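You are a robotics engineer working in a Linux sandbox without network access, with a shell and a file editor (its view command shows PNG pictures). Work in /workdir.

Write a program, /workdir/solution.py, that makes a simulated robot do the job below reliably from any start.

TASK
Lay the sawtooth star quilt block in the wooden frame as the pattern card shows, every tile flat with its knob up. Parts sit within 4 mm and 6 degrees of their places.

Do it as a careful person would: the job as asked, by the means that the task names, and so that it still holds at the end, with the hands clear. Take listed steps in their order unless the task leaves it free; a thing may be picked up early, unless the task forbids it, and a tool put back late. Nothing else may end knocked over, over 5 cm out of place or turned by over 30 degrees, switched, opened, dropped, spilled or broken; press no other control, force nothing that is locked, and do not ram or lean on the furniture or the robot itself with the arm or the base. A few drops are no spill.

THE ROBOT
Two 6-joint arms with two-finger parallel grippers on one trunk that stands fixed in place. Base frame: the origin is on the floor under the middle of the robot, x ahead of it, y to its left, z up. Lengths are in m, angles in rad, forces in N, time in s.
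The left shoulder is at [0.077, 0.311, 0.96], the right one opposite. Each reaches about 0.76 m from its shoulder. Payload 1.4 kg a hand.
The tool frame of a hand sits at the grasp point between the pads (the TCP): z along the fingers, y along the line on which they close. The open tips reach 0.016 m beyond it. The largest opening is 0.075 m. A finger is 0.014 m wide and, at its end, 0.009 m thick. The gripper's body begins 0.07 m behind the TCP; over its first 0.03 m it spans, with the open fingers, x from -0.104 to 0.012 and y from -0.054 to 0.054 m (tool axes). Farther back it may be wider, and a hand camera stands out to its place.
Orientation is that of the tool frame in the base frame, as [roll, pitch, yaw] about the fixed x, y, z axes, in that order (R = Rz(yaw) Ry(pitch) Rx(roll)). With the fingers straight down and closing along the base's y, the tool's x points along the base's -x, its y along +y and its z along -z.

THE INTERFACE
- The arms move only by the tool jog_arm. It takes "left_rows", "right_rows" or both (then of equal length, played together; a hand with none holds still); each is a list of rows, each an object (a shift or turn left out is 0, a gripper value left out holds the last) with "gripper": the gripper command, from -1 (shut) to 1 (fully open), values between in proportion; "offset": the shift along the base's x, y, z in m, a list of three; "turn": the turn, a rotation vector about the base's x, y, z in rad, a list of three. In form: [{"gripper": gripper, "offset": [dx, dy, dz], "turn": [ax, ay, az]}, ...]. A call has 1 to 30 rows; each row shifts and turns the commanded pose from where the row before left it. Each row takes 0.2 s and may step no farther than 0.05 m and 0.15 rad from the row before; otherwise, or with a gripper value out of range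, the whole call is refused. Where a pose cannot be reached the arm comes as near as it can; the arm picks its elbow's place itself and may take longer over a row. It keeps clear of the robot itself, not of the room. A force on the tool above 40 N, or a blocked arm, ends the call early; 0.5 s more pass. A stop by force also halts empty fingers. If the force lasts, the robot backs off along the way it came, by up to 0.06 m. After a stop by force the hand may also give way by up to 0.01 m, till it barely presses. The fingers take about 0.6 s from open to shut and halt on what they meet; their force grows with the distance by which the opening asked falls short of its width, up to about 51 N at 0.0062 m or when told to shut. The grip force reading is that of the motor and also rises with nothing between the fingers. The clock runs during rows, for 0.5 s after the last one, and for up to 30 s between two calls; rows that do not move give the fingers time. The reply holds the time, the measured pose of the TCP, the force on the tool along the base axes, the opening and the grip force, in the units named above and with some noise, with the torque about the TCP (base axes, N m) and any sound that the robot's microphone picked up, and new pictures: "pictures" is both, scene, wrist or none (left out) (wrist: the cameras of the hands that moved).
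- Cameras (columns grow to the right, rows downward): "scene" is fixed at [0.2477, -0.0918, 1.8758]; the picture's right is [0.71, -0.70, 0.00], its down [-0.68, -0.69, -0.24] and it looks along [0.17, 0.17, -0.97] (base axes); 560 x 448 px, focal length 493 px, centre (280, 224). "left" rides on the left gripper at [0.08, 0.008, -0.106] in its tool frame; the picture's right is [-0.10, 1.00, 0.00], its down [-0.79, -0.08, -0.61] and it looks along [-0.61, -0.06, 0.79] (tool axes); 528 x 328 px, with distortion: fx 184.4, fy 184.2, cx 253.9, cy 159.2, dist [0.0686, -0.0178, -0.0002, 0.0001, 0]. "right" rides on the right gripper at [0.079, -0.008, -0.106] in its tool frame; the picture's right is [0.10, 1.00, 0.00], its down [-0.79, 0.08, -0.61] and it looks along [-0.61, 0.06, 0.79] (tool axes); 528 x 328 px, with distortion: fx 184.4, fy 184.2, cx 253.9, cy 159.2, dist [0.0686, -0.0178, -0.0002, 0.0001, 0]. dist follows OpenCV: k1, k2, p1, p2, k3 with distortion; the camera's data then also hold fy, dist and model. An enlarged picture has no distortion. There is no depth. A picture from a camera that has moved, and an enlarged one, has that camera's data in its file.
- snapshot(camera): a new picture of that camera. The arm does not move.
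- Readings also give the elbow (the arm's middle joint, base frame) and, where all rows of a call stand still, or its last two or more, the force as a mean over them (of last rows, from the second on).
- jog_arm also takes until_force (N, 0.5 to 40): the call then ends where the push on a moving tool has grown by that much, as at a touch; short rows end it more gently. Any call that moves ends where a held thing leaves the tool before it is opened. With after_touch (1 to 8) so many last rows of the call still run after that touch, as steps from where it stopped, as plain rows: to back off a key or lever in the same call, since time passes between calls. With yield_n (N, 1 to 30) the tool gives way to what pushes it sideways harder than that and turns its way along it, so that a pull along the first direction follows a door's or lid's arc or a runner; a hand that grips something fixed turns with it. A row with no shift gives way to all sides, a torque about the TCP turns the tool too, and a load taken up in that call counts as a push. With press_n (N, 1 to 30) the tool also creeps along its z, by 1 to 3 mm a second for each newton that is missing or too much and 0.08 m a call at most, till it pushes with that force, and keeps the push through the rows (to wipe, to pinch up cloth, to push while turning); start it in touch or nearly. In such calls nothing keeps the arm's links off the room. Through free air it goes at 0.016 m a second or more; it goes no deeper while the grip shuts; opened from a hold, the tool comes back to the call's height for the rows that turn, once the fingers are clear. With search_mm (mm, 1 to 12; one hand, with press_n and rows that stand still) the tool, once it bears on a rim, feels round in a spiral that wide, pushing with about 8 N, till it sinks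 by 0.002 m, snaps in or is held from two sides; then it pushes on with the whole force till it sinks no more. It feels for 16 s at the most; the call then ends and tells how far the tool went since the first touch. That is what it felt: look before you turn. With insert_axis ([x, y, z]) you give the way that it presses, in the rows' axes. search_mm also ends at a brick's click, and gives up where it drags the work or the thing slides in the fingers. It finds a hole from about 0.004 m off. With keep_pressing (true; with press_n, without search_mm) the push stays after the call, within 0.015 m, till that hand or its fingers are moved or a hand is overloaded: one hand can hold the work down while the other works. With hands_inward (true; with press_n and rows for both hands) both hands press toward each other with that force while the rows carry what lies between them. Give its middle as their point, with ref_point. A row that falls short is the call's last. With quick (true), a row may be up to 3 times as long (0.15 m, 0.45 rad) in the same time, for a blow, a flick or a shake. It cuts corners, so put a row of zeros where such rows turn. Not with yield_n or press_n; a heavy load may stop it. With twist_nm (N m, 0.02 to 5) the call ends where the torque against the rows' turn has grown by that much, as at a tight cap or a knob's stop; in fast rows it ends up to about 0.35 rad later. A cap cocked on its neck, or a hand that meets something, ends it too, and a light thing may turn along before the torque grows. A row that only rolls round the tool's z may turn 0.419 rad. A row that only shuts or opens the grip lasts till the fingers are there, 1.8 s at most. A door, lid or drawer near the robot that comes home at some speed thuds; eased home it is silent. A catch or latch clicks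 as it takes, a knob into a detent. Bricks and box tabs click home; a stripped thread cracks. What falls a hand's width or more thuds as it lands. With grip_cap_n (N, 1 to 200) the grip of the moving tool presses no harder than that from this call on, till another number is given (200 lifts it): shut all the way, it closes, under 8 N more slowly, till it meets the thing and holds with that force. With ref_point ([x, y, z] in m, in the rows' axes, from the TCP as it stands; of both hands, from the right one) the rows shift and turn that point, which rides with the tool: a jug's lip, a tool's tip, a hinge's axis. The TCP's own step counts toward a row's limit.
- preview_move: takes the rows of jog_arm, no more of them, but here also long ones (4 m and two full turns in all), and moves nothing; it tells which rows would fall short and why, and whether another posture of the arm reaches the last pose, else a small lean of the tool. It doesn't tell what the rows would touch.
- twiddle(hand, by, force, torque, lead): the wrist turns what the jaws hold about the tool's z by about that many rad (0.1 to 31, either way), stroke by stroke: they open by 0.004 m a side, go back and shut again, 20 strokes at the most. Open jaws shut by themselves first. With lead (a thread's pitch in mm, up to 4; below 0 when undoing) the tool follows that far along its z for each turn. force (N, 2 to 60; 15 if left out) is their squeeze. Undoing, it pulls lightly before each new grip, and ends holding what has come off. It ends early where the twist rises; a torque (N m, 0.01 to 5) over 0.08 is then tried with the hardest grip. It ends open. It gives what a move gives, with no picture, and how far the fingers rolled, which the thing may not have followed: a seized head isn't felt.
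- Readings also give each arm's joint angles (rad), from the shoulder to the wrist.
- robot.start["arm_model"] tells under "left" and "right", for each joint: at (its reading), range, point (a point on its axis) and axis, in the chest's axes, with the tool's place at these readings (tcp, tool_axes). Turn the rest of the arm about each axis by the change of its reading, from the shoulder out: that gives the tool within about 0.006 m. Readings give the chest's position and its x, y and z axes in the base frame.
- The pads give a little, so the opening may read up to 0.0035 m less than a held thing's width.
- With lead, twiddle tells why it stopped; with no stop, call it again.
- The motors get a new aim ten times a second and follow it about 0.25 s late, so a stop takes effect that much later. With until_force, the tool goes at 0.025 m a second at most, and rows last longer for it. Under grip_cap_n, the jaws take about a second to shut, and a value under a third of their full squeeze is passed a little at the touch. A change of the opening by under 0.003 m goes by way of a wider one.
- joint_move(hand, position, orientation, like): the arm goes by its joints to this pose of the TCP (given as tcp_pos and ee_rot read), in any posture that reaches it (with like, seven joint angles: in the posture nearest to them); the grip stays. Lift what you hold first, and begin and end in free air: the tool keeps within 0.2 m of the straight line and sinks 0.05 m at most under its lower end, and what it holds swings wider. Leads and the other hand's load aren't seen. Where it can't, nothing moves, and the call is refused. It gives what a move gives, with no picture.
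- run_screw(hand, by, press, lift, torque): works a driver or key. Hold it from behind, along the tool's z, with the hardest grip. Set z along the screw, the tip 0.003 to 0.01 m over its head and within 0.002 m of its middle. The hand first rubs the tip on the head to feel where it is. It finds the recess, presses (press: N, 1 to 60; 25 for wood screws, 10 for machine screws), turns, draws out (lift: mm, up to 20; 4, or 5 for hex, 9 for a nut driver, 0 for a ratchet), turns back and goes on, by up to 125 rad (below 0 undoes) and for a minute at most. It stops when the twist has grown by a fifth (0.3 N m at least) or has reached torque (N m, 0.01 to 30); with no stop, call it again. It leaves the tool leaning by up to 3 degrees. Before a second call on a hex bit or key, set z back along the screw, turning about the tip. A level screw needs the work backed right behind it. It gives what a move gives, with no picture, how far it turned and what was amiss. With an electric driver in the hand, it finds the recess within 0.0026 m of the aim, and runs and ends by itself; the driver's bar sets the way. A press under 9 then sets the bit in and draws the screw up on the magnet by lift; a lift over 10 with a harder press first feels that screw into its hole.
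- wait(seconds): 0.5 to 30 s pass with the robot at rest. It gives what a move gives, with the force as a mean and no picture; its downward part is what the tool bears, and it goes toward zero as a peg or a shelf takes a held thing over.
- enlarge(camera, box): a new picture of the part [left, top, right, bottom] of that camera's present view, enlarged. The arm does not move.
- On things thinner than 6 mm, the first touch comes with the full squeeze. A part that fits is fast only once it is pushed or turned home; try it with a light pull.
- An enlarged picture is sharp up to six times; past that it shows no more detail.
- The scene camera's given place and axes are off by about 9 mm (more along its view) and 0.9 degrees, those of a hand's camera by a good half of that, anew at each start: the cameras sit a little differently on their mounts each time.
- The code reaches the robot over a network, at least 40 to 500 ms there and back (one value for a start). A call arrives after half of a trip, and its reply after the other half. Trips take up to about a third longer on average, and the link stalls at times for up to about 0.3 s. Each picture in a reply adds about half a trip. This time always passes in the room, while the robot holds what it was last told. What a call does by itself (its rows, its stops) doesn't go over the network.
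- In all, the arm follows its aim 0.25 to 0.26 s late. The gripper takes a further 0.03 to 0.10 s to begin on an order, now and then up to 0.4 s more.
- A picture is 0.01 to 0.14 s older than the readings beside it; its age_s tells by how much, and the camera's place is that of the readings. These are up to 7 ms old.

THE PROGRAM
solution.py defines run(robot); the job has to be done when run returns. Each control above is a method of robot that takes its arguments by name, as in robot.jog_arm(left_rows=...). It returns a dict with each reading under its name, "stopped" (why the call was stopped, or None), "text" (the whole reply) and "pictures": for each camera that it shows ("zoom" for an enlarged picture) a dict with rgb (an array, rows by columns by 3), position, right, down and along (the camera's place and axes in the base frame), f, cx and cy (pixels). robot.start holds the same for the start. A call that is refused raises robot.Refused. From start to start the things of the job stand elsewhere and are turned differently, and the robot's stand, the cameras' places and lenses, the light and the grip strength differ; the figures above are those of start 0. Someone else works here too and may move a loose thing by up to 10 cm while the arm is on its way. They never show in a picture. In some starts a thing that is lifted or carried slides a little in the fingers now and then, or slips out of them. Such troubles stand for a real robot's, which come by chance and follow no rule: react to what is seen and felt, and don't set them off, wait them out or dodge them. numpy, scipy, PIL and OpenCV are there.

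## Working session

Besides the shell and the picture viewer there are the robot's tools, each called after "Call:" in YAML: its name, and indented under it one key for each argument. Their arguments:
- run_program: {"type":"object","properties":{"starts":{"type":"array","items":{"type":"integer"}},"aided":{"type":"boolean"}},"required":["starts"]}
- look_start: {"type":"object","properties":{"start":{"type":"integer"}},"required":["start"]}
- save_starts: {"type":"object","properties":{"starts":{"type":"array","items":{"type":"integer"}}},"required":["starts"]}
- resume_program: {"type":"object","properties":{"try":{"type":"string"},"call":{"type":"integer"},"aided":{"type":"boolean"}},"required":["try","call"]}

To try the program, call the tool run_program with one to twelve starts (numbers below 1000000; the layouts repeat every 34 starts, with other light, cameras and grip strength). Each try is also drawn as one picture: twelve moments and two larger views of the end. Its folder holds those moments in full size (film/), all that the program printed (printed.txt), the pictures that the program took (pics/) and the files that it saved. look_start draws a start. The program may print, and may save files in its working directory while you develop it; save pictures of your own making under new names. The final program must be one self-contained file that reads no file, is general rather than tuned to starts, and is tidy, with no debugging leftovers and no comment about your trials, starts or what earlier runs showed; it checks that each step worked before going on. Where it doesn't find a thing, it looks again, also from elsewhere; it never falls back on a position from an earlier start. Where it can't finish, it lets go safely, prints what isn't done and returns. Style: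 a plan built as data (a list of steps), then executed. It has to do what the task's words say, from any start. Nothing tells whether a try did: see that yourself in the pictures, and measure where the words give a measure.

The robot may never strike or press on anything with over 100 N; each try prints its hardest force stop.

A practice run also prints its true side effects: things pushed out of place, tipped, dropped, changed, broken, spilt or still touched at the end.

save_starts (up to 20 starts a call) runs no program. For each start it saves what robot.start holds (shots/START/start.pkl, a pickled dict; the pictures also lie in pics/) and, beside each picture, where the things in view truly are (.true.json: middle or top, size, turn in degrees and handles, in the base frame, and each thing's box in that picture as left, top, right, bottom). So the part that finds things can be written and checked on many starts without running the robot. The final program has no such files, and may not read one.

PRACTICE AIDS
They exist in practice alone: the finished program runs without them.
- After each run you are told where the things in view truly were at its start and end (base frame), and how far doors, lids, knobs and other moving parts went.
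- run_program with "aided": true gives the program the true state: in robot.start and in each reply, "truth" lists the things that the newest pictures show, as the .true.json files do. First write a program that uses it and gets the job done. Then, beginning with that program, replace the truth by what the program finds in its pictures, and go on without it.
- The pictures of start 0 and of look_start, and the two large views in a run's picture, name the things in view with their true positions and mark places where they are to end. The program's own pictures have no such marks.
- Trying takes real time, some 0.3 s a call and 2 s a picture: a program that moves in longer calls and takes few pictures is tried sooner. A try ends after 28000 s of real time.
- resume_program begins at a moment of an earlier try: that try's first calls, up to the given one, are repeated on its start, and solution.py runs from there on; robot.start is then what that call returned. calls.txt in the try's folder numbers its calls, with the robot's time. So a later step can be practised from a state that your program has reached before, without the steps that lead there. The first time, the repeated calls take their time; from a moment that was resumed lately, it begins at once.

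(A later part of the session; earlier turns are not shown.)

```bash
cd /workdir && cat src/d_arm.py
```

```text
# ---------------------------------------------------------------- the arms

# Joints, from the trunk out: swing, shoulder, elbow, wrist pitch, wrist yaw, wrist roll.
ROOTS = {"left": np.array([0.06, 0.3, 0.96]), "right": np.array([0.06, -0.3, 0.96])}
OUTWARD = {"left": 1, "right": -1}
SHOULDER_OUT, UPPER_ARM, FOREARM, WRIST, STRAIGHT = 0.02, 0.264, 0.2522, 0.074, 0.2402
WRIST_TO_TCP = np.array([0.044, 0.0, 0.1663])
LOWER = np.array([-2.3, -1.3, STRAIGHT + 0.1, -1.46, -1.4, -1.96])
UPPER = np.array([2.3, 1.98, 2.85, 1.46, 1.4, 1.96])
SWING, SHOULDER, ELBOW, PITCH = range(4)

# A joint at rest sticks until its aim is farther off than its friction band. A brief pulse
# of the aim past a threshold moves it by a share of the excess; the first two need two rows.
BAND = np.array([0.007, 0.029, 0.017, 0.021, 0.017, 0.016])
BAND_MIDDLE = np.array([0, -0.003, -0.004, 0, 0, 0])
PULSE_THRESHOLD = np.array([0.009, 0.038, 0.028, 0.029, 0.026, 0.024])
PULSE_SHARE = np.array([0.8, 1.1, 0.5, 0.4, 0.35, 0.5])
PULSE_SCATTER = np.array([0.0015, 0.0025, 0.003, 0.0012, 0.0015, 0.0015])
PULSE_LONG = np.array([1, 1, 0, 0, 0, 0])
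PULSE_LIMIT = 0.026
PLAY = np.array([0.003, 0, 0, 0, 0, 0])     # how far each link lags behind its motor, either way

# The hand, in the tool frame. A finger: (z, x of its far edge, thickness), from the tip back.
FINGER = [(0.016, -0.0061, 0.0027), (-0.01, -0.0254, 0.0074), (-0.07, -0.07, 0.031)]
FINGER_NEAR = 0.0061
PALM = prism(np.array([[-0.104, -0.054], [0.012, -0.054], [0.012, 0.054], [-0.104, 0.054]]), -0.1, -0.07)
CAMERA = np.array([[x, y, z] for x, z in ((0.095, -0.094), (0.108, -0.111)) for y in (-0.03, 0, 0.03)])
WIDEST = 0.075


def hand_pose(place, heading, lean):
    """The fingers point down and, by lean, toward heading; the camera is behind them."""
    return flat_pose(place, heading) @ make_pose((0, np.pi - lean, 0))


def forward(side, joints):
    swing, upper, elbow, pitch, yaw, roll = joints
    angles = np.array([upper, upper + elbow - STRAIGHT, upper + elbow + pitch])
    links = np.array([UPPER_ARM, FOREARM, WRIST])
    wrist = (SHOULDER_OUT + links @ np.sin(angles), 0, links @ np.cos(angles))
    return (flat_pose(ROOTS[side], swing) @ make_pose((0, angles[2], 0), wrist) @ make_pose((-yaw, 0, 0))
            @ make_pose((0, 0, roll)) @ make_pose(shift=WRIST_TO_TCP))


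def inverse(side, hands):
    """The joints for one or many poses; out of reach, the elbow is bent the wrong way."""
    axes = hands[..., :3, :3]
    x, y, z = np.moveaxis(hands[..., :3, 3] - axes @ WRIST_TO_TCP - ROOTS[side], -1, 0)
    swing = np.arctan2(y, x)
    cos, sin = np.cos(swing)[..., None], np.sin(swing)[..., None]
    ahead, left = cos * axes[..., 0, :] + sin * axes[..., 1, :], cos * axes[..., 1, :] - sin * axes[..., 0, :]
    down = np.arctan2(ahead[..., 2], axes[..., 2, 2]) % (2 * np.pi)
    out, z = np.hypot(x, y) - SHOULDER_OUT - WRIST * np.sin(down), z - WRIST * np.cos(down)
    stretch = (out ** 2 + z ** 2 - UPPER_ARM ** 2 - FOREARM ** 2) / (2 * UPPER_ARM * FOREARM)
    bend = np.arccos(np.clip(stretch, -1, 1)) - np.maximum(stretch - 1, 0)
    upper = np.arctan2(out, z) - np.arctan2(FOREARM * np.sin(bend), UPPER_ARM + FOREARM * np.cos(bend))
    return np.stack([swing, upper, bend + STRAIGHT, down - upper - bend - STRAIGHT,
                     np.arcsin(np.clip(left[..., 2], -1, 1)), np.arctan2(left[..., 0], left[..., 1])], -1)


def within_limits(joints, leeway):
    return np.clip(joints, LOWER - leeway, UPPER + leeway)


def gravity_levers(joints):
    """Roughly how the arm's weight bears on each joint."""
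    upper, elbow, pitch = np.moveaxis(joints[..., 1:4], -1, 0)
    hand = 0.15 * np.sin(upper + elbow + pitch)
    fore = hand + 0.38 * np.sin(upper + elbow - STRAIGHT)
    return np.stack([0 * hand, fore + 0.53 * np.sin(upper), fore, hand, 0 * hand, 0 * hand], -1)


def finger_bodies(width):
    """Convex pieces of both fingers, in the tool frame."""
    slices = [[(x, width / 2 + y, z) for x in (far, FINGER_NEAR) for y in (0, thick)] for z, far, thick in FINGER]
    return [np.array(slices[i] + slices[i + 1]) * [1, sign, 1] for i in (0, 1) for sign in (1, -1)]


def off_stand(hands):
    """How far hands stay out of the space that the robot's own stand takes."""
    axes, places = np.swapaxes(hands[..., :3, :3], -1, -2), hands[..., None, :3, 3]
    camera, palm = CAMERA @ axes + places, PALM @ axes + places
    return np.minimum(np.maximum(camera[..., 0] - 0.162, camera[..., 2] - 0.862).min(-1),
                      palm[..., 0].min(-1) - 0.175)


def finger_edges(width):
    """The outline of the open fingers as their own camera sees it."""
    (tip, far, thick), (back, back_far, back_thick) = FINGER[:2]
    corners = np.array([(back_far, 0, back), (far, 0, tip), (FINGER_NEAR, 0, tip), (FINGER_NEAR, thick, tip),
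                        (FINGER_NEAR, back_thick, back)]) + [0, width / 2, 0]
    inward = np.array([(0, 1, 0), (0, 1, 0), (0, 0, -1), (0, -1, 0)])
    return np.vstack([edge(corners[i] * mirror, corners[i + 1] * mirror, inward[i] * mirror, number, COLOUR_ENDS)
                      for mirror in ([1, 1, 1], [1, -1, 1]) for i, number in enumerate((20, 10, 4, 20))])


class Calibration:
    """A Kalman filter over the small errors of both arms and over the frame's pose."""

    ARM_SPREAD = np.r_[0.004, 0.004, 0.004, 0.045, 0.025, 0.04, 0, 0.005, 0.017, 0.045, 0, 0,
                       np.repeat([0.004, 0.0005, 0.009, 0.003], 3)]
    PARTS = {"left": slice(0, 24), "right": slice(24, 48)}
    NOISE = np.repeat([0.003, 0.001], 3)

    def __init__(self):
        self.state = np.r_[np.zeros(48), 0.45, 0.0, 0.75, 0.0]
        self.covariance = np.diag(np.r_[self.ARM_SPREAD, self.ARM_SPREAD, 0.3, 0.3, 0.02, 1.0] ** 2)

    def errors(self, side, state=None):
        """An arm's joint offsets, its sag, and the misplacement of its tool and of its root.

        The fingertips' place is read truer than their direction, so the root's place makes up for the wrist's pitch."""
        own = (self.state if state is None else state)[self.PARTS[side]]
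        shift = own[21:] + (0.29 * own[PITCH], 0, 0)
        root = make_pose(own[18:21], ROOTS[side] + shift) @ make_pose(shift=-ROOTS[side])
        return own[:6], own[6:12], make_pose(own[12:15], own[15:18]), root

    def hand(self, side, joints, state=None):
        """Where the hand truly is when the joints read so."""
        offsets, sag, tool, root = self.errors(side, state)
        return root @ forward(side, joints + offsets + sag * gravity_levers(joints)) @ tool

    def joints(self, side, hands):
        offsets, sag, tool, root = self.errors(side)
        joints = inverse(side, inv(root) @ hands @ inv(tool)) - offsets
        return joints - sag * gravity_levers(joints)

    def frame(self, state=None):
        *place, yaw = (self.state if state is None else state)[48:]
        return flat_pose(place, yaw)

    def learn(self, side, joints, view, fit):
        """Take in one sight of the frame."""
        seen = inv(view.hand) @ fit.pose

        def miss(state):
            return difference(self.hand(side, joints, state) @ seen, self.frame(state))

        error = miss(self.state)
        slopes = np.array([miss(self.state + step) - error for step in np.eye(52) * 1e-6]).T / 1e-6
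        noise = np.diag(self.NOISE ** 2) + 4 * inv(fit.information)
        wander = [0.001, 0.001, 0, 0.006]
        spread = slopes @ self.covariance @ slopes.T + noise
        if error @ np.linalg.solve(spread, error) > 30:
            wander = [0.1, 0.1, 0, 0.5]
        self.covariance[48:, 48:] += np.diag(np.square(wander))
        gain = self.covariance @ slopes.T @ inv(slopes @ self.covariance @ slopes.T + noise)
        self.state = self.state - gain @ error
        self.covariance = self.covariance - gain @ slopes @ self.covariance


class Link:
    """The robot, with its newest readings."""

    def __init__(self, robot):
        self.robot, self.readings = robot, robot.start

    def call(self, control, **arguments):
        try:
            reply = getattr(self.robot, control)(**arguments)
        except self.robot.Refused as refusal:
            raise Trouble(f"{control} was refused: {refusal}") from None
        if "left_tcp_pos" in reply:
            self.readings = reply
        return reply


def camera_pose(picture):
    axes = np.array([picture["right"], picture["down"], picture["along"]]).T
    return make_pose(Rotation.from_matrix(axes).as_rotvec(), picture["position"])


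class Arm:
    """One arm: moves that allow for its joints' friction, its gripper and its camera."""

    def __init__(self, link, side, calibration):
        self.link, self.side, self.calibration = link, side, calibration
        picture = link.readings["pictures"][side]
        self.mount = inv(self.read_pose()) @ camera_pose(picture)
        self.lens, self.picture_size = picture, picture["rgb"].shape[1::-1]
        self.motors = self.joints = inverse(side, self.read_pose())
        self.aim, self.aim_sure = self.motors, False        # the commanded joints
        self.thresholds = np.array([PULSE_THRESHOLD] * 2)
        self.tile = self.grip = None    # the held tile and its pose in the tool frame

    def read_pose(self):
        turn = Rotation.from_euler("xyz", self.link.readings[f"{self.side}_ee_rot"])
        return make_pose(turn.as_rotvec(), self.link.readings[f"{self.side}_tcp_pos"])

    def call(self, control, **arguments):
        """Use one of the robot's controls, and note where the motors and the links then stand."""
        reply = self.link.call(control, **arguments)
        self.motors = inverse(self.side, self.read_pose())
        self.joints = np.clip(self.joints, self.motors - PLAY, self.motors + PLAY)
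        return reply

    @property
    def hand(self):
        return self.calibration.hand(self.side, self.joints)

    @property
    def width(self):
        return self.link.readings[f"{self.side}_gripper_width"]

    @property
    def gripping(self):
        """Whether the fingers stand as on a knob."""
        return 0.006 < self.width < 0.016

    def joints_for(self, hand):
        return within_limits(self.calibration.joints(self.side, hand), 0.03)

    def jacobian(self, point):
        """How a pose that rides with the tool moves with each joint."""
        joints, here = self.joints, self.hand @ point
        return np.array([difference(self.calibration.hand(self.side, joints + step) @ point, here)
                         for step in np.eye(6) * 1e-5]).T / 1e-5

    def take_command(self):
        """Give the arm an absolute aim where it stands; rows only count from the last aim."""
        aim = within_limits(self.motors + BAND_MIDDLE, 0.09)
        pose = forward(self.side, aim)
        with suppress(Trouble):
            self.call("joint_move", hand=self.side, position=pose[:3, 3].tolist(),
                      orientation=Rotation.from_matrix(pose[:3, :3]).as_euler("xyz").tolist(),
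                      like=list(self.link.readings[f"{self.side}_joint angles"]))
            self.aim, self.aim_sure = aim, True
        dbg("take command", self.side, self.aim_sure)  #D

    def rows_to(self, aim):
        """The fewest rows that take the commanded joints evenly to aim."""
        for parts in count(1):
            poses = [forward(self.side, joints) for joints in np.linspace(self.aim, aim, parts + 1)]
            steps = list(map(difference, poses[1:], poses))
            if all(norm(step[:3]) < 0.148 and norm(step[3:]) < 0.049 for step in steps):
                self.aim = aim
                return [{"turn": step[:3].tolist(), "offset": step[3:].tolist()} for step in steps]

    def send(self, aims, width=None):
        """Play joint aims, a row each. Tells why the arm stopped or fell short, if it did."""
        if not self.aim_sure:
            self.take_command()
        rows = [row for aim in aims for row in self.rows_to(within_limits(aim, 0.09))]
        if width is not None:
            rows[0]["gripper"] = 2 * width / WIDEST - 1
        for first in range(0, len(rows), 30):
            reply = self.call("jog_arm", **{f"{self.side}_rows": rows[first:first + 30]})
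            mishap = reply["stopped"] or ("out of reach" if "out of reach" in reply["text"] else None)
            if mishap:
                dbg("STOP", self.side, mishap[:200], [l[:250] for l in reply["text"].splitlines() if "out of reach" in l], self.joints)  #D
                self.aim, self.aim_sure = self.motors, False
                return mishap
        return None

    def set_width(self, width):
        self.send([self.motors + BAND_MIDDLE] * 3, width)

    def follow(self, path, width=None, pace=1.0):
        """Move through a finely spaced joint path, each aim led by the joint's friction."""
        poses = [forward(self.side, joints) for joints in path]
        steps = np.array(list(map(difference, poses[1:], poses)))
        lengths = np.maximum(norm(steps[:, :3], axis=1) / 0.11, norm(steps[:, 3:], axis=1) / 0.036) / pace
        lengths = np.r_[0, np.cumsum(lengths + 1e-9)]
        speeds = np.array([0.5] + [1] * int(np.ceil(max(lengths[-1] - 1.35, 0))) + [0.6, 0.25])
        marks = np.cumsum(speeds) / speeds.sum() * lengths[-1]
        rows = np.array([np.interp(marks, lengths, joint) for joint in path.T]).T
        leads = (BAND + PLAY) * np.clip(np.diff(rows, axis=0, prepend=path[:1]) / 0.0003, -1, 1)
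        aims = rows + BAND_MIDDLE + leads
        stopped = self.send([*aims, aims[-1]], width)
        record("moves", side=self.side, start=path[0], goal=path[-1], lead=leads[-1], aim=aims[-1], q=self.joints, stopped=stopped, last=rows[-1] - rows[-2])  #D
        if stopped and norm(difference(self.read_pose(), poses[-1])[3:]) > 0.02:
            raise Trouble(f"the {self.side} arm was stopped: {stopped}")

    def straight(self, start, end):
        """The joint path on which the hand goes straight between two poses."""
        step = difference(end, start)
        return self.joints_for(np.array([nudged(start, step * share) for share in np.linspace(0, 1, 9)]))

    def slide(self, hand, width=None):
        """A short, slow, straight move."""
        path = self.straight(self.hand, hand)
        self.follow(np.vstack([self.joints, path[1:]]), width, 0.5)

    def lowest(self, hand):
        bodies = [*finger_bodies(self.width)[:2], PALM, CAMERA]
        if self.tile:
            bodies.append(apply(self.grip, tile_body(self.tile.kind)))
        return apply(hand, np.vstack(bodies))[:, 2].min()

    def travel(self, hand, clearance, width=None):
        """Go up to where all of the hand is above clearance, across, and down to a pose."""
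        def above(pose):
            return raised(pose, max(clearance - self.lowest(pose), 0))

        up, down = self.straight(self.hand, above(self.hand)), self.straight(above(hand), hand)
        across = np.linspace(up[-1], down[0], 40)
        for joints in across[1:-1]:
            for _ in range(3):
                passing = self.calibration.hand(self.side, joints)
                joints[SHOULDER] -= max(clearance - self.lowest(passing), 0) / 0.45
                joints[[ELBOW, PITCH]] += np.array([-1, 1]) * max(0.008 - off_stand(passing), 0) / 0.2
        self.follow(np.vstack([self.joints, up[1:], across, down]), width)

    def pulse(self, step, free=True):
        """Turn the joints by a few milliradians each; in free air, learn their thresholds from it."""
        step = step / max(1, abs(step).max() / PULSE_LIMIT)
        step = step + (step != 0) * (np.sign(step) * PLAY + self.joints - self.motors)
        start, which = self.motors, ((step > 0).astype(int), np.arange(6))
        swing = np.sign(step) * self.thresholds[which] + step / PULSE_SHARE
        middle = start + BAND_MIDDLE
        self.send([middle, middle + swing * PULSE_LONG, middle + swing, middle])
        if free:
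            short = (step - (self.motors - start)) * np.sign(step) / PULSE_SHARE
            self.thresholds[which] += np.clip(0.5 * short, -0.004, 0.004)
            self.thresholds = np.clip(self.thresholds, 0.4 * PULSE_THRESHOLD, PULSE_THRESHOLD + 0.025)
        record("pulses", side=self.side, start=start, step=step, swing=swing, got=self.motors - start, free=free)  #D

    def heave(self, height):
        """Raise or lower the hand a little by the shoulder alone, whose arc is true whatever the friction."""
        self.pulse(np.eye(6)[SHOULDER] * height / self.jacobian(np.eye(4))[5, SHOULDER], free=False)

    def trim(self, point, goal, weights, pulses=4, free=True):
        """Pulse a pose that rides with the tool toward goal, till its weighted error is under 1.

        Each pulse uses the set of joints that promises the least error, their scatter included."""
        for _ in range(pulses):
            error = weights @ difference(goal, self.hand @ point)
            if norm(error) < 1:
                break
            slopes = weights @ self.jacobian(point)
            options = []
            for used in np.ndindex(*[2] * 6):
                part = slopes * used
                step = np.linalg.solve(part.T @ part + np.eye(6) / 0.04 ** 2, part.T @ error)
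                cost = norm(error - part @ step) ** 2 + norm(part * PULSE_SCATTER) ** 2 + norm(step / 0.04) ** 2
                options.append((cost, step))
            step = min(options, key=lambda option: option[0])[1]
            if not step.any():
                break
            self.pulse(step, free)

    def look(self, toward=None, span=None):
        """A picture: the whole, or a part span pixels wide about a place in the tool frame."""
        size = np.array(self.picture_size)
        box = [0, 0, *size.tolist()]
        if toward is not None:
            local = apply(inv(self.mount), toward)
            middle = local[:2] / max(local[2], 0.01) * self.lens["f"] + [self.lens["cx"], self.lens["cy"]]
            part = size * np.clip(span / size[0], 1 / 6, 1)
            corner = np.clip(middle - part / 2, 0, size - part)
            box = np.r_[corner, corner + part].astype(int).tolist()
        picture = self.call("enlarge", camera=self.side, box=box)["pictures"]["zoom"]
        hand = self.hand
        view = View(picture, hand @ self.mount, hand)
        view.hidden = view.covering([apply(hand, body) for body in [*finger_bodies(self.width), PALM]])
        record("views", side=self.side, q=self.joints, width=self.width, picture=picture, camera=view.camera, hand=hand, grip=self.grip, frame=self.calibration.frame(), time=self.link.readings["time_s"])  #D
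        return view

    def look_at(self, place, size):
        """A picture of about this size around a place."""
        toward = apply(inv(self.hand), place)
        return self.look(toward, size * self.lens["f"] / apply(inv(self.mount), toward)[2])

    def sight_held(self, view):
        """The fit of the held tile in the tool frame, taken to lie in the plane that it had."""
        fit = fit_flat(view, self.tile.colour, view.hand @ self.grip, 0.003)
        fit.pose = inv(view.hand) @ fit.pose
        dbg("held", fit.support, fit.samples, 1000 * difference(fit.pose, self.grip), self.width)  #D
        return fit

    def check_grip(self, view=None):
        """Make sure that the tile is still held and, with a picture, that it has not slid.

        The picture also refines what it tells whatever the tile's distance: its yaw and its place sideways."""
        if not self.gripping:
            raise Trouble(f"the {self.tile.colour} tile has left the fingers")
        fit = view and self.sight_held(view)
        if fit and fit.support > 0.3:
            slip = difference(fit.pose, self.grip)
            if norm(slip[:3]) > 0.06 or norm(slip[3:]) > 0.0011:
                self.grip = fit.pose
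                raise Trouble(f"the {self.tile.colour} tile has slid in the fingers")
            self.grip = nudged(self.grip, slip * [0.5, 0.5, 0.5, 0, 0.5, 0])

    def find_fingers(self):
        """Correct the camera's place on the hand by where it sees the open fingers."""
        view = self.look((0, 0, 0.005), 200)
        edges = finger_edges(self.width)
        slack = np.repeat([0.004, 0.02], 3)
        fit = fit_from_afar(view, view.hand, lambda eye: edges, "white", 0.016, slack, 0 * view.hidden)
        dbg("fingers", self.side, fit.support, 1000 * (inv(view.hand) @ fit.pose)[:3, 3])  #D
        if fit.support < 0.8:
            return False
        self.mount[:3, 3] -= (inv(view.hand) @ fit.pose)[:3, 3]
        return True
```

```bash
cd /workdir && cat src/e_routes.py
```

```text
# ---------------------------------------------------------------- choosing grasps and routes

HEADINGS = np.arange(24) * np.pi / 12
LEANS = np.radians([-20, -10, 0, 6, 12, 18, 24, 30, 35, 40, 44, 47])
OPENING = 0.03          # of the fingers about a knob
PAD = make_pose(shift=(0, 0, 0.009))    # where the fingers hold a knob, in the tool frame
RELAY_COST = 2.5        # of setting a tile down on its way, to take it anew
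HARDEST_GRASP = 5.5     # a tile that costs more to grasp is first swept nearer
STROKE = [(0.012, 0.0), (0.035, 0.012), (0.057, 0.024)]     # of a sweep: so far sideways, so far inward
SLANTS = np.array([0, 0.15, 0.3])       # of the sweeping hand; the more, the more the knob goes inward


def grasp_pose(heading, lean):
    """The hand's pose in a tile's axes: the pads on the knob, the tips just over the tile."""
    tips = (FINGER[0][0] - PAD[2, 3]) * np.cos(lean) + FINGER_NEAR * abs(np.sin(lean))
    return hand_pose((0, 0, TILE_THICK + 0.0025 + tips), heading, lean) @ inv(PAD)


def squeezed(grip):
    """A tile's pose in the tool frame once the pads have centred its knob and set it straight between them."""
    middle = make_pose(shift=UP * (TILE_THICK + KNOB_TOP) / 2)
    knob = grip @ middle
    return nudged(knob, np.r_[np.cross(knob[:3, 2], (0, -knob[1, 2], 0)), 0, -knob[1, 3], 0]) @ inv(middle)


def sweep_starts(arm, pose, side):
    """The poses from which the shut fingers sweep a tile's knob to the left (side 1) or right.

    The hand is rolled on its side, where it reaches farther."""
    x, y, _ = pose[:3, 3] - ROOTS[arm.side]
    rolled = make_pose((0, 0, side * np.pi / 2), (0, 0, -FINGER[0][0]))
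    return np.array([[flat_pose(apply(pose, UP * TILE_THICK), np.arctan2(y, x) + side * slant)
                      @ hand_pose((0.007, -side * 0.021, 0.005), 0, lean) @ rolled
                      for slant in SLANTS] for lean in np.radians([25, 35, 40, 45, 48, 51, 54, 57])])


def swept(hands, sideways, inward):
    """Where hands that sweep a knob stand at this point of their stroke."""
    outward = hands[..., :3, 2] * [1, 1, 0]
    moved = hands.copy()
    moved[..., :3, 3] += sideways * hands[..., :3, 0] - inward * outward / norm(outward, axis=-1, keepdims=True)
    return moved


GRASPS = np.array([[grasp_pose(heading, lean) for lean in LEANS] for heading in HEADINGS])
BULK = np.vstack([CAMERA, *np.linspace(PALM[4:], np.roll(PALM[4:], 1, 0), 3, endpoint=False)])
TIPS = np.array([(x, sign * (OPENING / 2 + thick / 2), z) for z, far, thick in FINGER[:2]
                 for x in (far, FINGER_NEAR) for sign in (1, -1)])


@dataclass
class Room:
    """What a hand has to keep clear of."""
    frame: np.ndarray
    card: np.ndarray
    tiles: list         # their poses
    spoiled: list       # the arms and poses with which something has failed

    def clearance(self, points):
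        """How far the points stay off the board, the frame, the tiles and the card."""
        x, y, z = np.moveaxis(apply(inv(self.frame), points), -1, 0)
        clear = np.minimum(z, np.maximum(np.maximum(abs(x), abs(y)) - FRAME_OUTER, z - FRAME_TOP))
        for pose in self.tiles:
            off = points - pose[:3, 3]
            clear = np.minimum(clear, np.maximum(norm(off[..., :2], axis=-1) - 0.025, off[..., 2] - KNOB_TOP))
        if self.card is not None:
            x, y, z = np.moveaxis(apply(inv(self.card), points), -1, 0)
            clear = np.minimum(clear, np.max([abs(y) - 1.4 * CARD_BLOCK, x - 0.8 * CARD_BLOCK, z], 0))
        return clear

    def cost(self, arm, hands):
        """How awkward each of these poses is for an arm; infinite if it cannot take it."""
        joints = arm.calibration.joints(arm.side, hands)
        easy = np.clip(joints, LOWER + [0.3, 0.2, 0.75, 0.3, 0.3, 0.3], UPPER - 0.3)
        cost = 6 * ((joints - easy) ** 2).sum(-1) + joints[..., 4:] ** 2 @ [0.6, 0.06] + 3 * (1 + hands[..., 2, 2])
        cost[((joints < LOWER) | (joints > UPPER)).any(-1)] = np.inf
        reached = np.isfinite(cost)
        hands = hands[reached]
        axes, places = np.swapaxes(hands[:, :3, :3], 1, 2), hands[:, None, :3, 3]
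        clear = np.minimum(self.clearance(BULK @ axes + places).min(-1), off_stand(hands))
        crowding = np.where(clear > 0.002, 2 * np.maximum(1 - clear / 0.03, 0) ** 2, np.inf)
        for pose in self.tiles:
            off = TIPS @ axes + places - apply(pose, UP * KNOB_TOP)
            crowding += 2 * ((norm(off[..., :2], axis=-1) < KNOB_RADIUS + 0.006) & (off[..., 2] < 0.003)).any(-1)
        for other, pose in self.spoiled:
            if other is arm:
                crowding += 1.5 * np.exp(-norm((hands - pose) * [2, 2, 2, 25], axis=(1, 2)) ** 2)
        cost[reached] += crowding
        return cost

    def slot_cost(self, arm, hands):
        """The same at a slot, where a hand that leans far has a poor view of the frame."""
        return self.cost(arm, hands) + 14 * np.maximum(hands[..., 2, 2] + np.cos(0.61), 0) / np.sin(0.61)

    def grasp_cost(self, arms, pose):
        return min(self.cost(arm, pose @ GRASPS).min() for arm in arms)

    def sweep_cost(self, arm, starts):
        """The same for sweeps from these poses, with a cost for each tile that they would push along."""
        hands = np.array([swept(starts, *point) for point in [(0, 0), *STROKE]])
        ahead = swept(hands, 0.015, 0)[..., :3, 3]
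        pushed = sum((norm(ahead - pose[:3, 3], axis=-1) < 0.04).any(0) for pose in self.tiles)
        return self.cost(arm, hands).max(0) + 1.5 * pushed - 3 * SLANTS

    def sweeps(self, arms, pose):
        """The least cost of a sweep by each arm to each side."""
        return {(arm, side): self.sweep_cost(arm, sweep_starts(arm, pose, side)).min()
                for arm in arms for side in (1, -1)}

    def sweep_side(self, arms, pose):
        """To which side a tile has the shortest way to a place where it can be grasped."""
        def remoteness(shift):
            moved = make_pose(shift=(0, shift, 0)) @ pose
            reach = min(norm((moved[:3, 3] - root)[:2]) for root in ROOTS.values())
            return min(self.grasp_cost(arms, moved), 100 * reach) + 8 * abs(shift)

        return np.sign(min(np.arange(-0.275, 0.3, 0.05), key=remoteness))


class Routes:
    """The least costs of getting a tile into a slot.

    It goes in from the first of the spots, the frame's plate; the others serve on the way there,
    and for a tile that is not due yet."""

    def __init__(self, arms, room, slot, spots, due):
        self.room, self.due = room, due
        self.goals = room.frame @ np.array(slot.turns())
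        self.rests = np.array([[flat_pose(place, yaw) for yaw in HEADINGS] for place, _ in spots])
        self.inserting = {arm: room.slot_cost(arm, self.goals[:, None, None] @ GRASPS).min(0) for arm in arms}
        turned = (np.arange(len(HEADINGS))[:, None] + np.arange(len(HEADINGS))) % len(HEADINGS)
        # Costs by spot, the tile's yaw, the grasp's heading and its lean.
        at_spots = {arm: room.cost(arm, self.rests[:, :1, None] @ GRASPS)[:, turned] for arm in arms}
        relays = RELAY_COST + np.array([[extra] for _, extra in spots])
        self.carrying = {arm: np.full(GRASPS.shape[:2], np.inf) for arm in arms}
        for rounds_left in (2, 1, 0):
            self.lying = np.min([(at_spots[arm] + self.carrying[arm]).min((2, 3)) for arm in arms], 0)
            self.lying[0] = np.min([(at_spots[arm][0] + np.minimum(self.carrying[arm], self.inserting[arm])).min((1, 2))
                                    for arm in arms], 0)
            self.lying = np.minimum(self.lying + relays, 100)
            self.lying[0] += 0 if due or rounds_left else 1000
            self.carrying = {arm: (at_spots[arm] + self.lying[..., None, None]).min((0, 1)) for arm in arms}

    def onward(self, arm, from_plate):
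        """The cost of the rest of the way, by the grasp with which an arm takes the tile."""
        return np.minimum(self.carrying[arm], self.inserting[arm] if from_plate and self.due else np.inf)

    def destination(self, arm, exact):
        """Where the arm best puts the tile that it holds, and whether that is the slot."""
        inserting = self.room.slot_cost(arm, self.goals @ inv(arm.grip)) + (0 if exact and self.due else np.inf)
        resting = self.room.cost(arm, self.rests @ inv(arm.grip)) + self.lying
        costs = np.r_[inserting, resting.ravel()]
        if not np.isfinite(costs.min()):
            raise Trouble("there is nowhere to put the tile")
        best = costs.argmin()
        return [*self.goals, *self.rests.reshape(-1, 4, 4)][best], best < len(self.goals)
```

```bash
cd /workdir && sed -n 1,340p src/f_job.py
```

```text
# ---------------------------------------------------------------- the job

CARRY_HEIGHT = 0.052        # over the board
PICK_HOVER = 0.03
LINE_UP_HEIGHT = 0.005      # of a tile over the frame's rim
MOVES_PER_SLOT, MOVES_TO_GATHER = 18, 50
DODGES = 0.0007 * np.array([[0, 0, 0], [1, 1, 0], [-1, -1, 0], [1, -1, 0]])    # for a tile that does not go in
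# Places to look at: in the base frame for the frame; from the frame for the card and the tiles.
FRAME_LOOKOUTS = [(0.42, -0.03), (0.45, -0.2), (0.45, 0.15), (0.55, 0.0), (0.3, 0.0)]
CARD_LOOKOUTS = [(0.3, 0), (0.3, 0.15), (0.3, -0.15), (0.2, 0), (0.4, 0), (0.25, 0.35), (0.25, -0.35)]
TILE_LOOKOUTS = [(-0.08, 0.3), (0.17, 0.32), (0.2, 0.0), (-0.12, 0.0), (-0.08, -0.3), (0.17, -0.32)]
MORE_LOOKOUTS = [(x, y) for y in (-0.5, -0.18, 0.18, 0.5) for x in (-0.15, 0.05, 0.27)]


@contextmanager
def starting_afresh():
    """Report a trouble; the loop round this then goes on from whatever state things are in."""
    try:
        yield
    except Trouble as trouble:
        print(f"Trying again: {trouble}.")
        dbg("TROUBLE", trouble)  #D


class Job:
    def __init__(self, robot):
        self.link, self.calibration = Link(robot), Calibration()
        self.arms = [Arm(self.link, side, self.calibration) for side in ROOTS]
        self.slots = block_slots()
        self.tiles = []         # the loose tiles that are known
        self.ground = []        # places where tiles have lain, so the table is there
        self.card = None
        self.doubted = []       # the slots whose tiles may have been pushed
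        self.spoiled = []       # the arms and poses with which something has failed
        self.working = None     # the arm that is out over the table
        import debug; debug.CLOCK[0] = lambda: self.link.readings["time_s"]  #D

    # ------------------------------------------------------------ getting about

    @property
    def frame(self):
        return self.calibration.frame()

    def laid(self):
        return [slot for slot in self.slots if slot.laid is not None]

    def in_frame(self, pose):
        return abs(apply(inv(self.frame), pose[:3, 3])[:2]).max() < FRAME_OUTER

    def on_plate(self, pose):
        return apart(pose, self.frame) < 0.03 and tilt_of(pose) < 0.13

    def room(self, without=None):
        poses = [tile.pose for tile in self.tiles if tile is not without]
        return Room(self.frame, self.card, poses + [self.frame @ slot.laid for slot in self.laid()], self.spoiled)

    def go(self, arm, hand, width=None):
        """Travel to a pose, once the other arm is out of the way."""
        if self.working not in (arm, None):
            self.park(self.working)
        self.working = arm
        arm.travel(hand, self.frame[2, 3] + CARRY_HEIGHT, width)

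    def park(self, arm):
        rest = forward(arm.side, [0.7 * OUTWARD[arm.side], 0.1, 1.75, 1.29, 0, 0])
        arm.travel(rest, self.frame[2, 3] + 2 * CARRY_HEIGHT)
        self.working = None if self.working is arm else self.working

    def look_over(self, place, standoff, arms=None, swing=0.0):
        """Point the camera of the better placed arm at a place, turned by swing from straight on."""
        back = make_pose(shift=(0, 0, -standoff))
        hands = np.array([hand_pose(place, heading, lean) @ back for heading in HEADINGS
                          for lean in np.radians([0, 10, 20, 30, 40, 50])])
        options = []
        for arm in arms or self.arms:
            rolls = self.calibration.joints(arm.side, hands)[:, 5]
            costs = self.room().cost(arm, hands) + (rolls - swing) ** 2 + 0.3 * (arm is not self.working)
            options.append((costs.min(), arm, hands[costs.argmin()]))
        cost, arm, hand = min(options, key=lambda option: option[0])
        if not np.isfinite(cost):
            return self.look_over(place, standoff + 0.06, arms, swing) if standoff < 0.5 else None
        self.go(arm, hand, None if arm.tile else WIDEST)
        return arm

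    # ------------------------------------------------------------ finding things

    def knobs(self, frame, but=None):
        return [apply(frame @ slot.laid, knob_body()) for slot in self.laid() if slot is not but]

    def sight_frame(self, arm, view, error, search=False):
        """The frame's pose as this picture shows it, or None. The calibration and the view learn from it."""
        guess = spot_frame(view, self.frame[2, 3]) if search else self.frame
        loose = [(tile, tile.pose) for tile in self.tiles] + ([(arm.tile, view.hand @ arm.grip)] if arm.tile else [])
        bodies = [apply(pose, part) for tile, pose in loose if self.in_frame(pose)
                  for part in (tile_body(tile.kind), knob_body())]
        fit = fit_frame(view, guess, error, bodies + self.knobs(guess))
        spread = np.sqrt(np.diag(inv(fit.information)))
        dbg("frame", fit.support, fit.samples, 1000 * difference(fit.pose, self.frame), "sd", 1000 * spread)  #D
        if fit.support < 0.6 or fit.samples < 100 or tilt_of(fit.pose) > 0.15 or spread[3:].max() > 0.004:
            return None
        quarters = round((yaw_of(self.frame) - yaw_of(fit.pose)) / (np.pi / 2))
        fit.pose = fit.pose @ flat_pose((0, 0, 0), quarters * np.pi / 2)
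        self.calibration.learn(arm.side, arm.joints, view, fit)
        change = arm.hand @ inv(view.hand)
        view.hand, view.camera = arm.hand, change @ view.camera
        return change @ fit.pose

    def sight_over_frame(self, arm):
        """A picture from close over the frame, and the frame's pose in it."""
        expected = inv(arm.hand) @ self.frame
        view = arm.look((0.008, 0, 0.026), 320)
        frame = self.sight_frame(arm, view, 0.007)
        if frame is None:
            view = arm.look()
            frame = self.sight_frame(arm, view, 0.025)
        if frame is None:
            self.find_frame([arm])
        if frame is None or apart(frame, arm.hand @ expected) > 0.015:
            raise Trouble("the frame is not where it was")
        return view, frame

    def find_frame(self, arms=None):
        """Look for the frame where it was last seen, then all over the table."""
        for place in [self.frame[:2, 3], *FRAME_LOOKOUTS]:
            arm = self.look_over((*place, self.frame[2, 3]), 0.22, arms)
            if arm and self.sight_frame(arm, arm.look(), 0.02, search=True) is not None:
                return
        raise Trouble("the frame was not found")

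    def calibrate(self, arm):
        """Learn where an arm's camera sits and how its readings err."""
        for place in FRAME_LOOKOUTS:
            if self.look_over((*place, self.frame[2, 3]), 0.22, [arm]) and arm.find_fingers():
                break
        else:
            raise Trouble(f"the {arm.side} camera does not make out its fingers")
        if self.sight_frame(arm, arm.look(), 0.02, search=True) is None:
            self.find_frame([arm])
        for standoff, swing in ((0.12, 1.2), (0.12, -1.2), (0.1, 0)):
            self.look_over(self.frame[:3, 3], standoff, [arm], swing)
            view = arm.look_at(self.frame[:3, 3], 0.4)
            if self.sight_frame(arm, view, 0.02) is None:
                self.sight_frame(arm, arm.look(), 0.02, search=True)

    def read_card(self):
        for offset in CARD_LOOKOUTS:
            arm = self.look_over(self.frame[:3, 3] + (*offset, 0.08), 0.36)
            if not arm:
                continue
            wide = arm.look()
            for outline in many_coloured(wide)[:3]:
                ray = np.r_[(outline.mean(0) - wide.centre) / wide.f, 1]
                view = arm.look(apply(arm.mount, ray), 2.6 * np.ptp(outline, axis=0).max())
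                for block in filter(None, (read_block(view, shape, self.slots) for shape in many_coloured(view))):
                    self.card, colours = block
                    for slot, colour in zip(self.slots, colours):
                        slot.colour = colour
                    dbg("card", self.card[:3, 3], self.card[:3, 2], view.camera[:3, 3], [c[0] for c in colours])  #D
                    return
        raise Trouble("the pattern card could not be read")

    def missing(self, colour):
        """How many tiles of a colour are neither laid nor known to lie about."""
        wanted = sum(slot.colour == colour and slot.laid is None for slot in self.slots)
        return wanted - sum(tile.colour == colour for tile in self.tiles)

    def unknown_patches(self, view, colour):
        """Places with a patch of a colour that no known thing accounts for."""
        known = [tile.pose for tile in self.tiles if tile.colour == colour]
        known += [self.frame @ slot.laid for slot in self.laid() if slot.colour == colour]
        outline = OUTLINES[KIND_OF[colour]]
        bodies = [apply(pose, prism(outline * 1.35, -0.003, TILE_THICK + 0.003)) for pose in known]
        if colour == "yellow":
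            bodies.append(apply(self.frame, prism(ring(12)[:, :2] * (PLATE_HALF + 0.003), FRAME_TOP, FRAME_TOP + 0.001)))
        places = colour_patches(view, colour, self.frame[2, 3] + 0.005, view.covering(bodies))
        return [place for place in places if place[0] > 0.1 and apply(inv(self.card), place)[2] > -0.02
                and min(norm((place - root)[:2]) for root in ROOTS.values()) < 0.8]

    def sunk(self, pose):
        """Whether a loose tile may lie down between the frame's rim and its plate."""
        return self.in_frame(pose) and apart(pose, self.frame) > PLATE_HALF

    def note_tile(self, view, colour, place):
        """Add the tile that a picture shows near place to the known ones."""
        fit = spot_tile(view, colour, place - UP * 0.005, 0.03, self.sunk(flat_pose(place)))
        height = fit.pose[2, 3] - self.frame[2, 3]
        dbg("spot", colour, fit.support, fit.samples, fit.pose[:3, 3] * 1000, np.degrees(tilt_of(fit.pose)), np.degrees(yaw_of(fit.pose)))  #D
        if fit.support < 0.45 or fit.samples < 45 or not -0.035 < height < 0.05 or tilt_of(fit.pose) > 0.9:
            return
        if any(slot.colour == colour and apart(self.frame @ slot.laid, fit.pose) < 0.012 for slot in self.laid()):
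            return
        self.tiles = [tile for tile in self.tiles if tile.colour != colour or apart(tile.pose, fit.pose) > 0.02]
        self.tiles.append(Tile(colour, fit.pose))
        self.ground.append(fit.pose[:2, 3])

    def scan(self, arm):
        """Look closely at whatever the arm's camera shows that may be an unknown tile."""
        wide, tried = arm.look(), []
        while True:
            places = [(colour, place) for colour in KIND_OF if self.missing(colour) > 0
                      for place in self.unknown_patches(wide, colour)
                      if norm(wide.local(place)) < 0.55 and all(norm(place - other) > 0.015 for other in tried)]
            if not places:
                return
            place = min((place for _, place in places), key=lambda place: norm(wide.local(place)))
            view = arm.look_at(place, 0.26)
            tried.append(place)
            for colour, other in places:
                if other is place or view.sees(view.project(other + ring(6) * 0.035)[None]).all():
                    tried.append(other)
                    self.note_tile(view, colour, other)

    def survey(self, lookouts=TILE_LOOKOUTS):
        """Look over the table till all tiles are known."""
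        for offset in lookouts:
            if all(self.missing(colour) <= 0 for colour in KIND_OF):
                return
            arm = self.look_over(self.frame[:3, 3] + (*offset, 0), 0.22)
            if arm:
                self.scan(arm)
        dbg("missing", [self.missing(colour) for colour in KIND_OF])  #D

    def search_near(self, place):
        """Find a tile again that is no longer where it was. On the sunflower, a yellow one makes no patch."""
        self.survey([place[:2] - self.frame[:2, 3]])
        arm = self.missing("yellow") > 0 and self.look_over(self.frame[:3, 3], 0.12)
        if arm:
            plate = apply(self.frame, UP * (FRAME_TOP + 0.005))
            self.note_tile(arm.look_at(plate, 0.2), "yellow", plate)
        self.survey()

    def sight_tile(self, arm, tile, error):
        """Measure a loose tile anew; one that is gone is searched for.

        On the plate, whose height the same picture tells, the measure is exact."""
        view, frame = None, None
        if self.on_plate(tile.pose):
            view, frame = self.sight_over_frame(arm)
        view = view or arm.look_at(apply(tile.pose, UP * TILE_THICK), 0.17)
        sunk = self.sunk(tile.pose)
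        fit = fit_tile(view, tile.colour, tile.pose, min(error, 0.008), slack_of(0.15, 0.2, 0.01, 0.01), sunk=sunk)
        if fit.support < 0.62:
            other = spot_tile(view, tile.colour, tile.pose[:3, 3], 0.03 + error, sunk)
            fit = other if other.support > fit.support + 0.05 and tilt_of(other.pose) < 0.9 else fit
        dbg("tile", tile.colour, fit.support, fit.samples, 1000 * difference(fit.pose, tile.pose))  #D
        if frame is not None and self.on_plate(fit.pose):
            seat = inv(frame) @ fit.pose
            fit = fit_flat(view, tile.colour, frame @ flat_pose((*seat[:2, 3], FRAME_TOP), yaw_of(seat)), 0.003)
            dbg("plate", fit.support, fit.samples, 1000 * difference(inv(frame) @ fit.pose, seat))  #D
        if fit.support < 0.4 or fit.samples < 35:
            self.tiles.remove(tile)
            self.search_near(tile.pose[:3, 3])
            raise Trouble(f"a {tile.colour} tile is not where it was")
        tile.pose = min(Slot(tile.kind, fit.pose).turns(), key=lambda pose: norm(pose - tile.pose))

    # ------------------------------------------------------------ taking and setting down

    def free_spots(self, kind):
        """Places to set a tile down, the plate first, each with a cost that is least close to the frame."""
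        frame, radius = self.frame, norm(OUTLINES[kind], axis=1).max()
        ground = cv2.convexHull(np.float32([*self.ground, *square_outline(FRAME_OUTER, frame[:3, 3])]))
        taken = [underside(tile.kind, tile.pose) for tile in self.tiles]
        taken.append(apply(frame, np.c_[square_outline(FRAME_OUTER), np.zeros(4)]))
        taken = [np.float32(outline[:, :2]) for outline in taken]
        spots = [(apply(frame, UP * FRAME_TOP), 0.0)]
        for x, y in product(np.arange(-0.21, 0.22, 0.03), np.arange(-0.39, 0.4, 0.03)):
            place = frame[:3, 3] + (x, y, 0)
            if (cv2.pointPolygonTest(ground, place[:2], False) > 0
                    and all(cv2.pointPolygonTest(outline, place[:2], True) < -radius - 0.01 for outline in taken)):
                spots.append((place, 2.0 * (abs(x - 0.02) + radius > 0.155 or abs(y) + radius > 0.32)))
        return spots

    def routes(self, tile, slot):
        """The routes of a tile into this slot or, if it is not due there, later into its own next one."""
        own = [other for other in self.slots if other.colour == tile.colour]
        due = slot in own and all(other is tile for other in self.tiles if self.in_frame(other.pose))
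        slot = slot if slot in own else min(own, key=lambda other: other.laid is not None)
        room = self.room(tile if self.in_frame(tile.pose) else None)
        return Routes(self.arms, room, slot, self.free_spots(tile.kind), due)

    def way_cost(self, arm, tile, routes, hands):
        """The cost of a tile's whole way if an arm takes it in each of these poses."""
        return self.room(tile).cost(arm, hands) + routes.onward(arm, self.on_plate(tile.pose))

    def approach(self, arm, tile, poses_at, cost_of, width, tolerances):
        """Bring the hand to the cheapest of the poses that it may take at a tile. Gives that pose.

        The tolerances are level across the fingers, level along their closing, and in height."""
        def chosen(height=0.0):
            return make_pose(shift=tile.pose[:3, 2] * height) @ poses_at(tile.pose)[choice]

        for attempt in range(4):
            hands = poses_at(tile.pose)
            costs = cost_of(hands) + min(attempt, 1) * norm(hands[..., :3, :3] - arm.hand[:3, :3], axis=(-1, -2))
            if not np.isfinite(costs.min()):
                raise Trouble(f"the {arm.side} arm cannot get at the {tile.colour} tile")
            choice = np.unravel_index(costs.argmin(), costs.shape)
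            off = difference(chosen(PICK_HOVER), arm.hand)
            if attempt and norm(off[:3]) < 0.3 and norm(off[3:5]) < 0.014:
                break
            self.go(arm, chosen(PICK_HOVER), width)
            self.sight_tile(arm, tile, 0.015)
        else:
            self.spoiled.append((arm, chosen()))
            raise Trouble(f"the {arm.side} hand does not come over the {tile.colour} tile")
        dbg("grasp", arm.side, costs.min(), np.degrees(np.pi - tilt_of(inv(tile.pose) @ chosen())), arm.joints_for(chosen()))  #D
        arm.slide(chosen(0.003))
        across, along, _ = (inv(tile.pose) @ chosen())[:3, 1]
        axes = (tile.pose @ flat_pose((0, 0, 0), np.arctan2(-across, along)))[:3, :3].T
        weights = block_diag(axes / [[0.025], [0.08], [0.08]], axes / np.array(tolerances)[:, None])
        for rounds_left in (3, 2, 1, 0):
            self.sight_tile(arm, tile, 0.005)
            error = difference(chosen() @ PAD, arm.hand @ PAD)
            dbg("pick error", norm(weights @ error), 1000 * axes @ error[:3], 1000 * axes @ error[3:])  #D
            if norm(error[3:]) > 0.025:
                raise Trouble(f"the {tile.colour} tile has moved")
            if norm(weights @ error) < 1.4 or not rounds_left:
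                return chosen()
            arm.trim(PAD, chosen() @ PAD, weights, 3)

    def pick(self, arm, tile, routes):
        """Take a tile by its knob. Tells whether its pose in the fingers is known exactly."""
        self.approach(arm, tile, lambda pose: pose @ GRASPS, lambda hands: self.way_cost(arm, tile, routes, hands),
                      OPENING, (0.002, 0.004, 0.0016))
        grip = squeezed(inv(arm.hand) @ tile.pose)
        dbg("unsqueezed", 1000 * difference(inv(arm.hand) @ tile.pose, grip))  #D
        arm.set_width(0.0)
        if not arm.gripping:
            dbg("width", arm.width)  #D
            self.spoiled.append((arm, arm.hand))
            self.back_off(arm)
            raise Trouble(f"the fingers missed the knob of a {tile.colour} tile")
        self.tiles.remove(tile)
        arm.tile, arm.grip = tile, grip
        exact = self.on_plate(tile.pose)
        if exact:
            fit = arm.sight_held(arm.look(apply(grip, UP * TILE_THICK), 230))
            exact = fit.support > 0.4 and fit.samples > 35
            arm.grip = fit.pose if exact else grip
        arm.slide(raised(arm.hand, PICK_HOVER))
```

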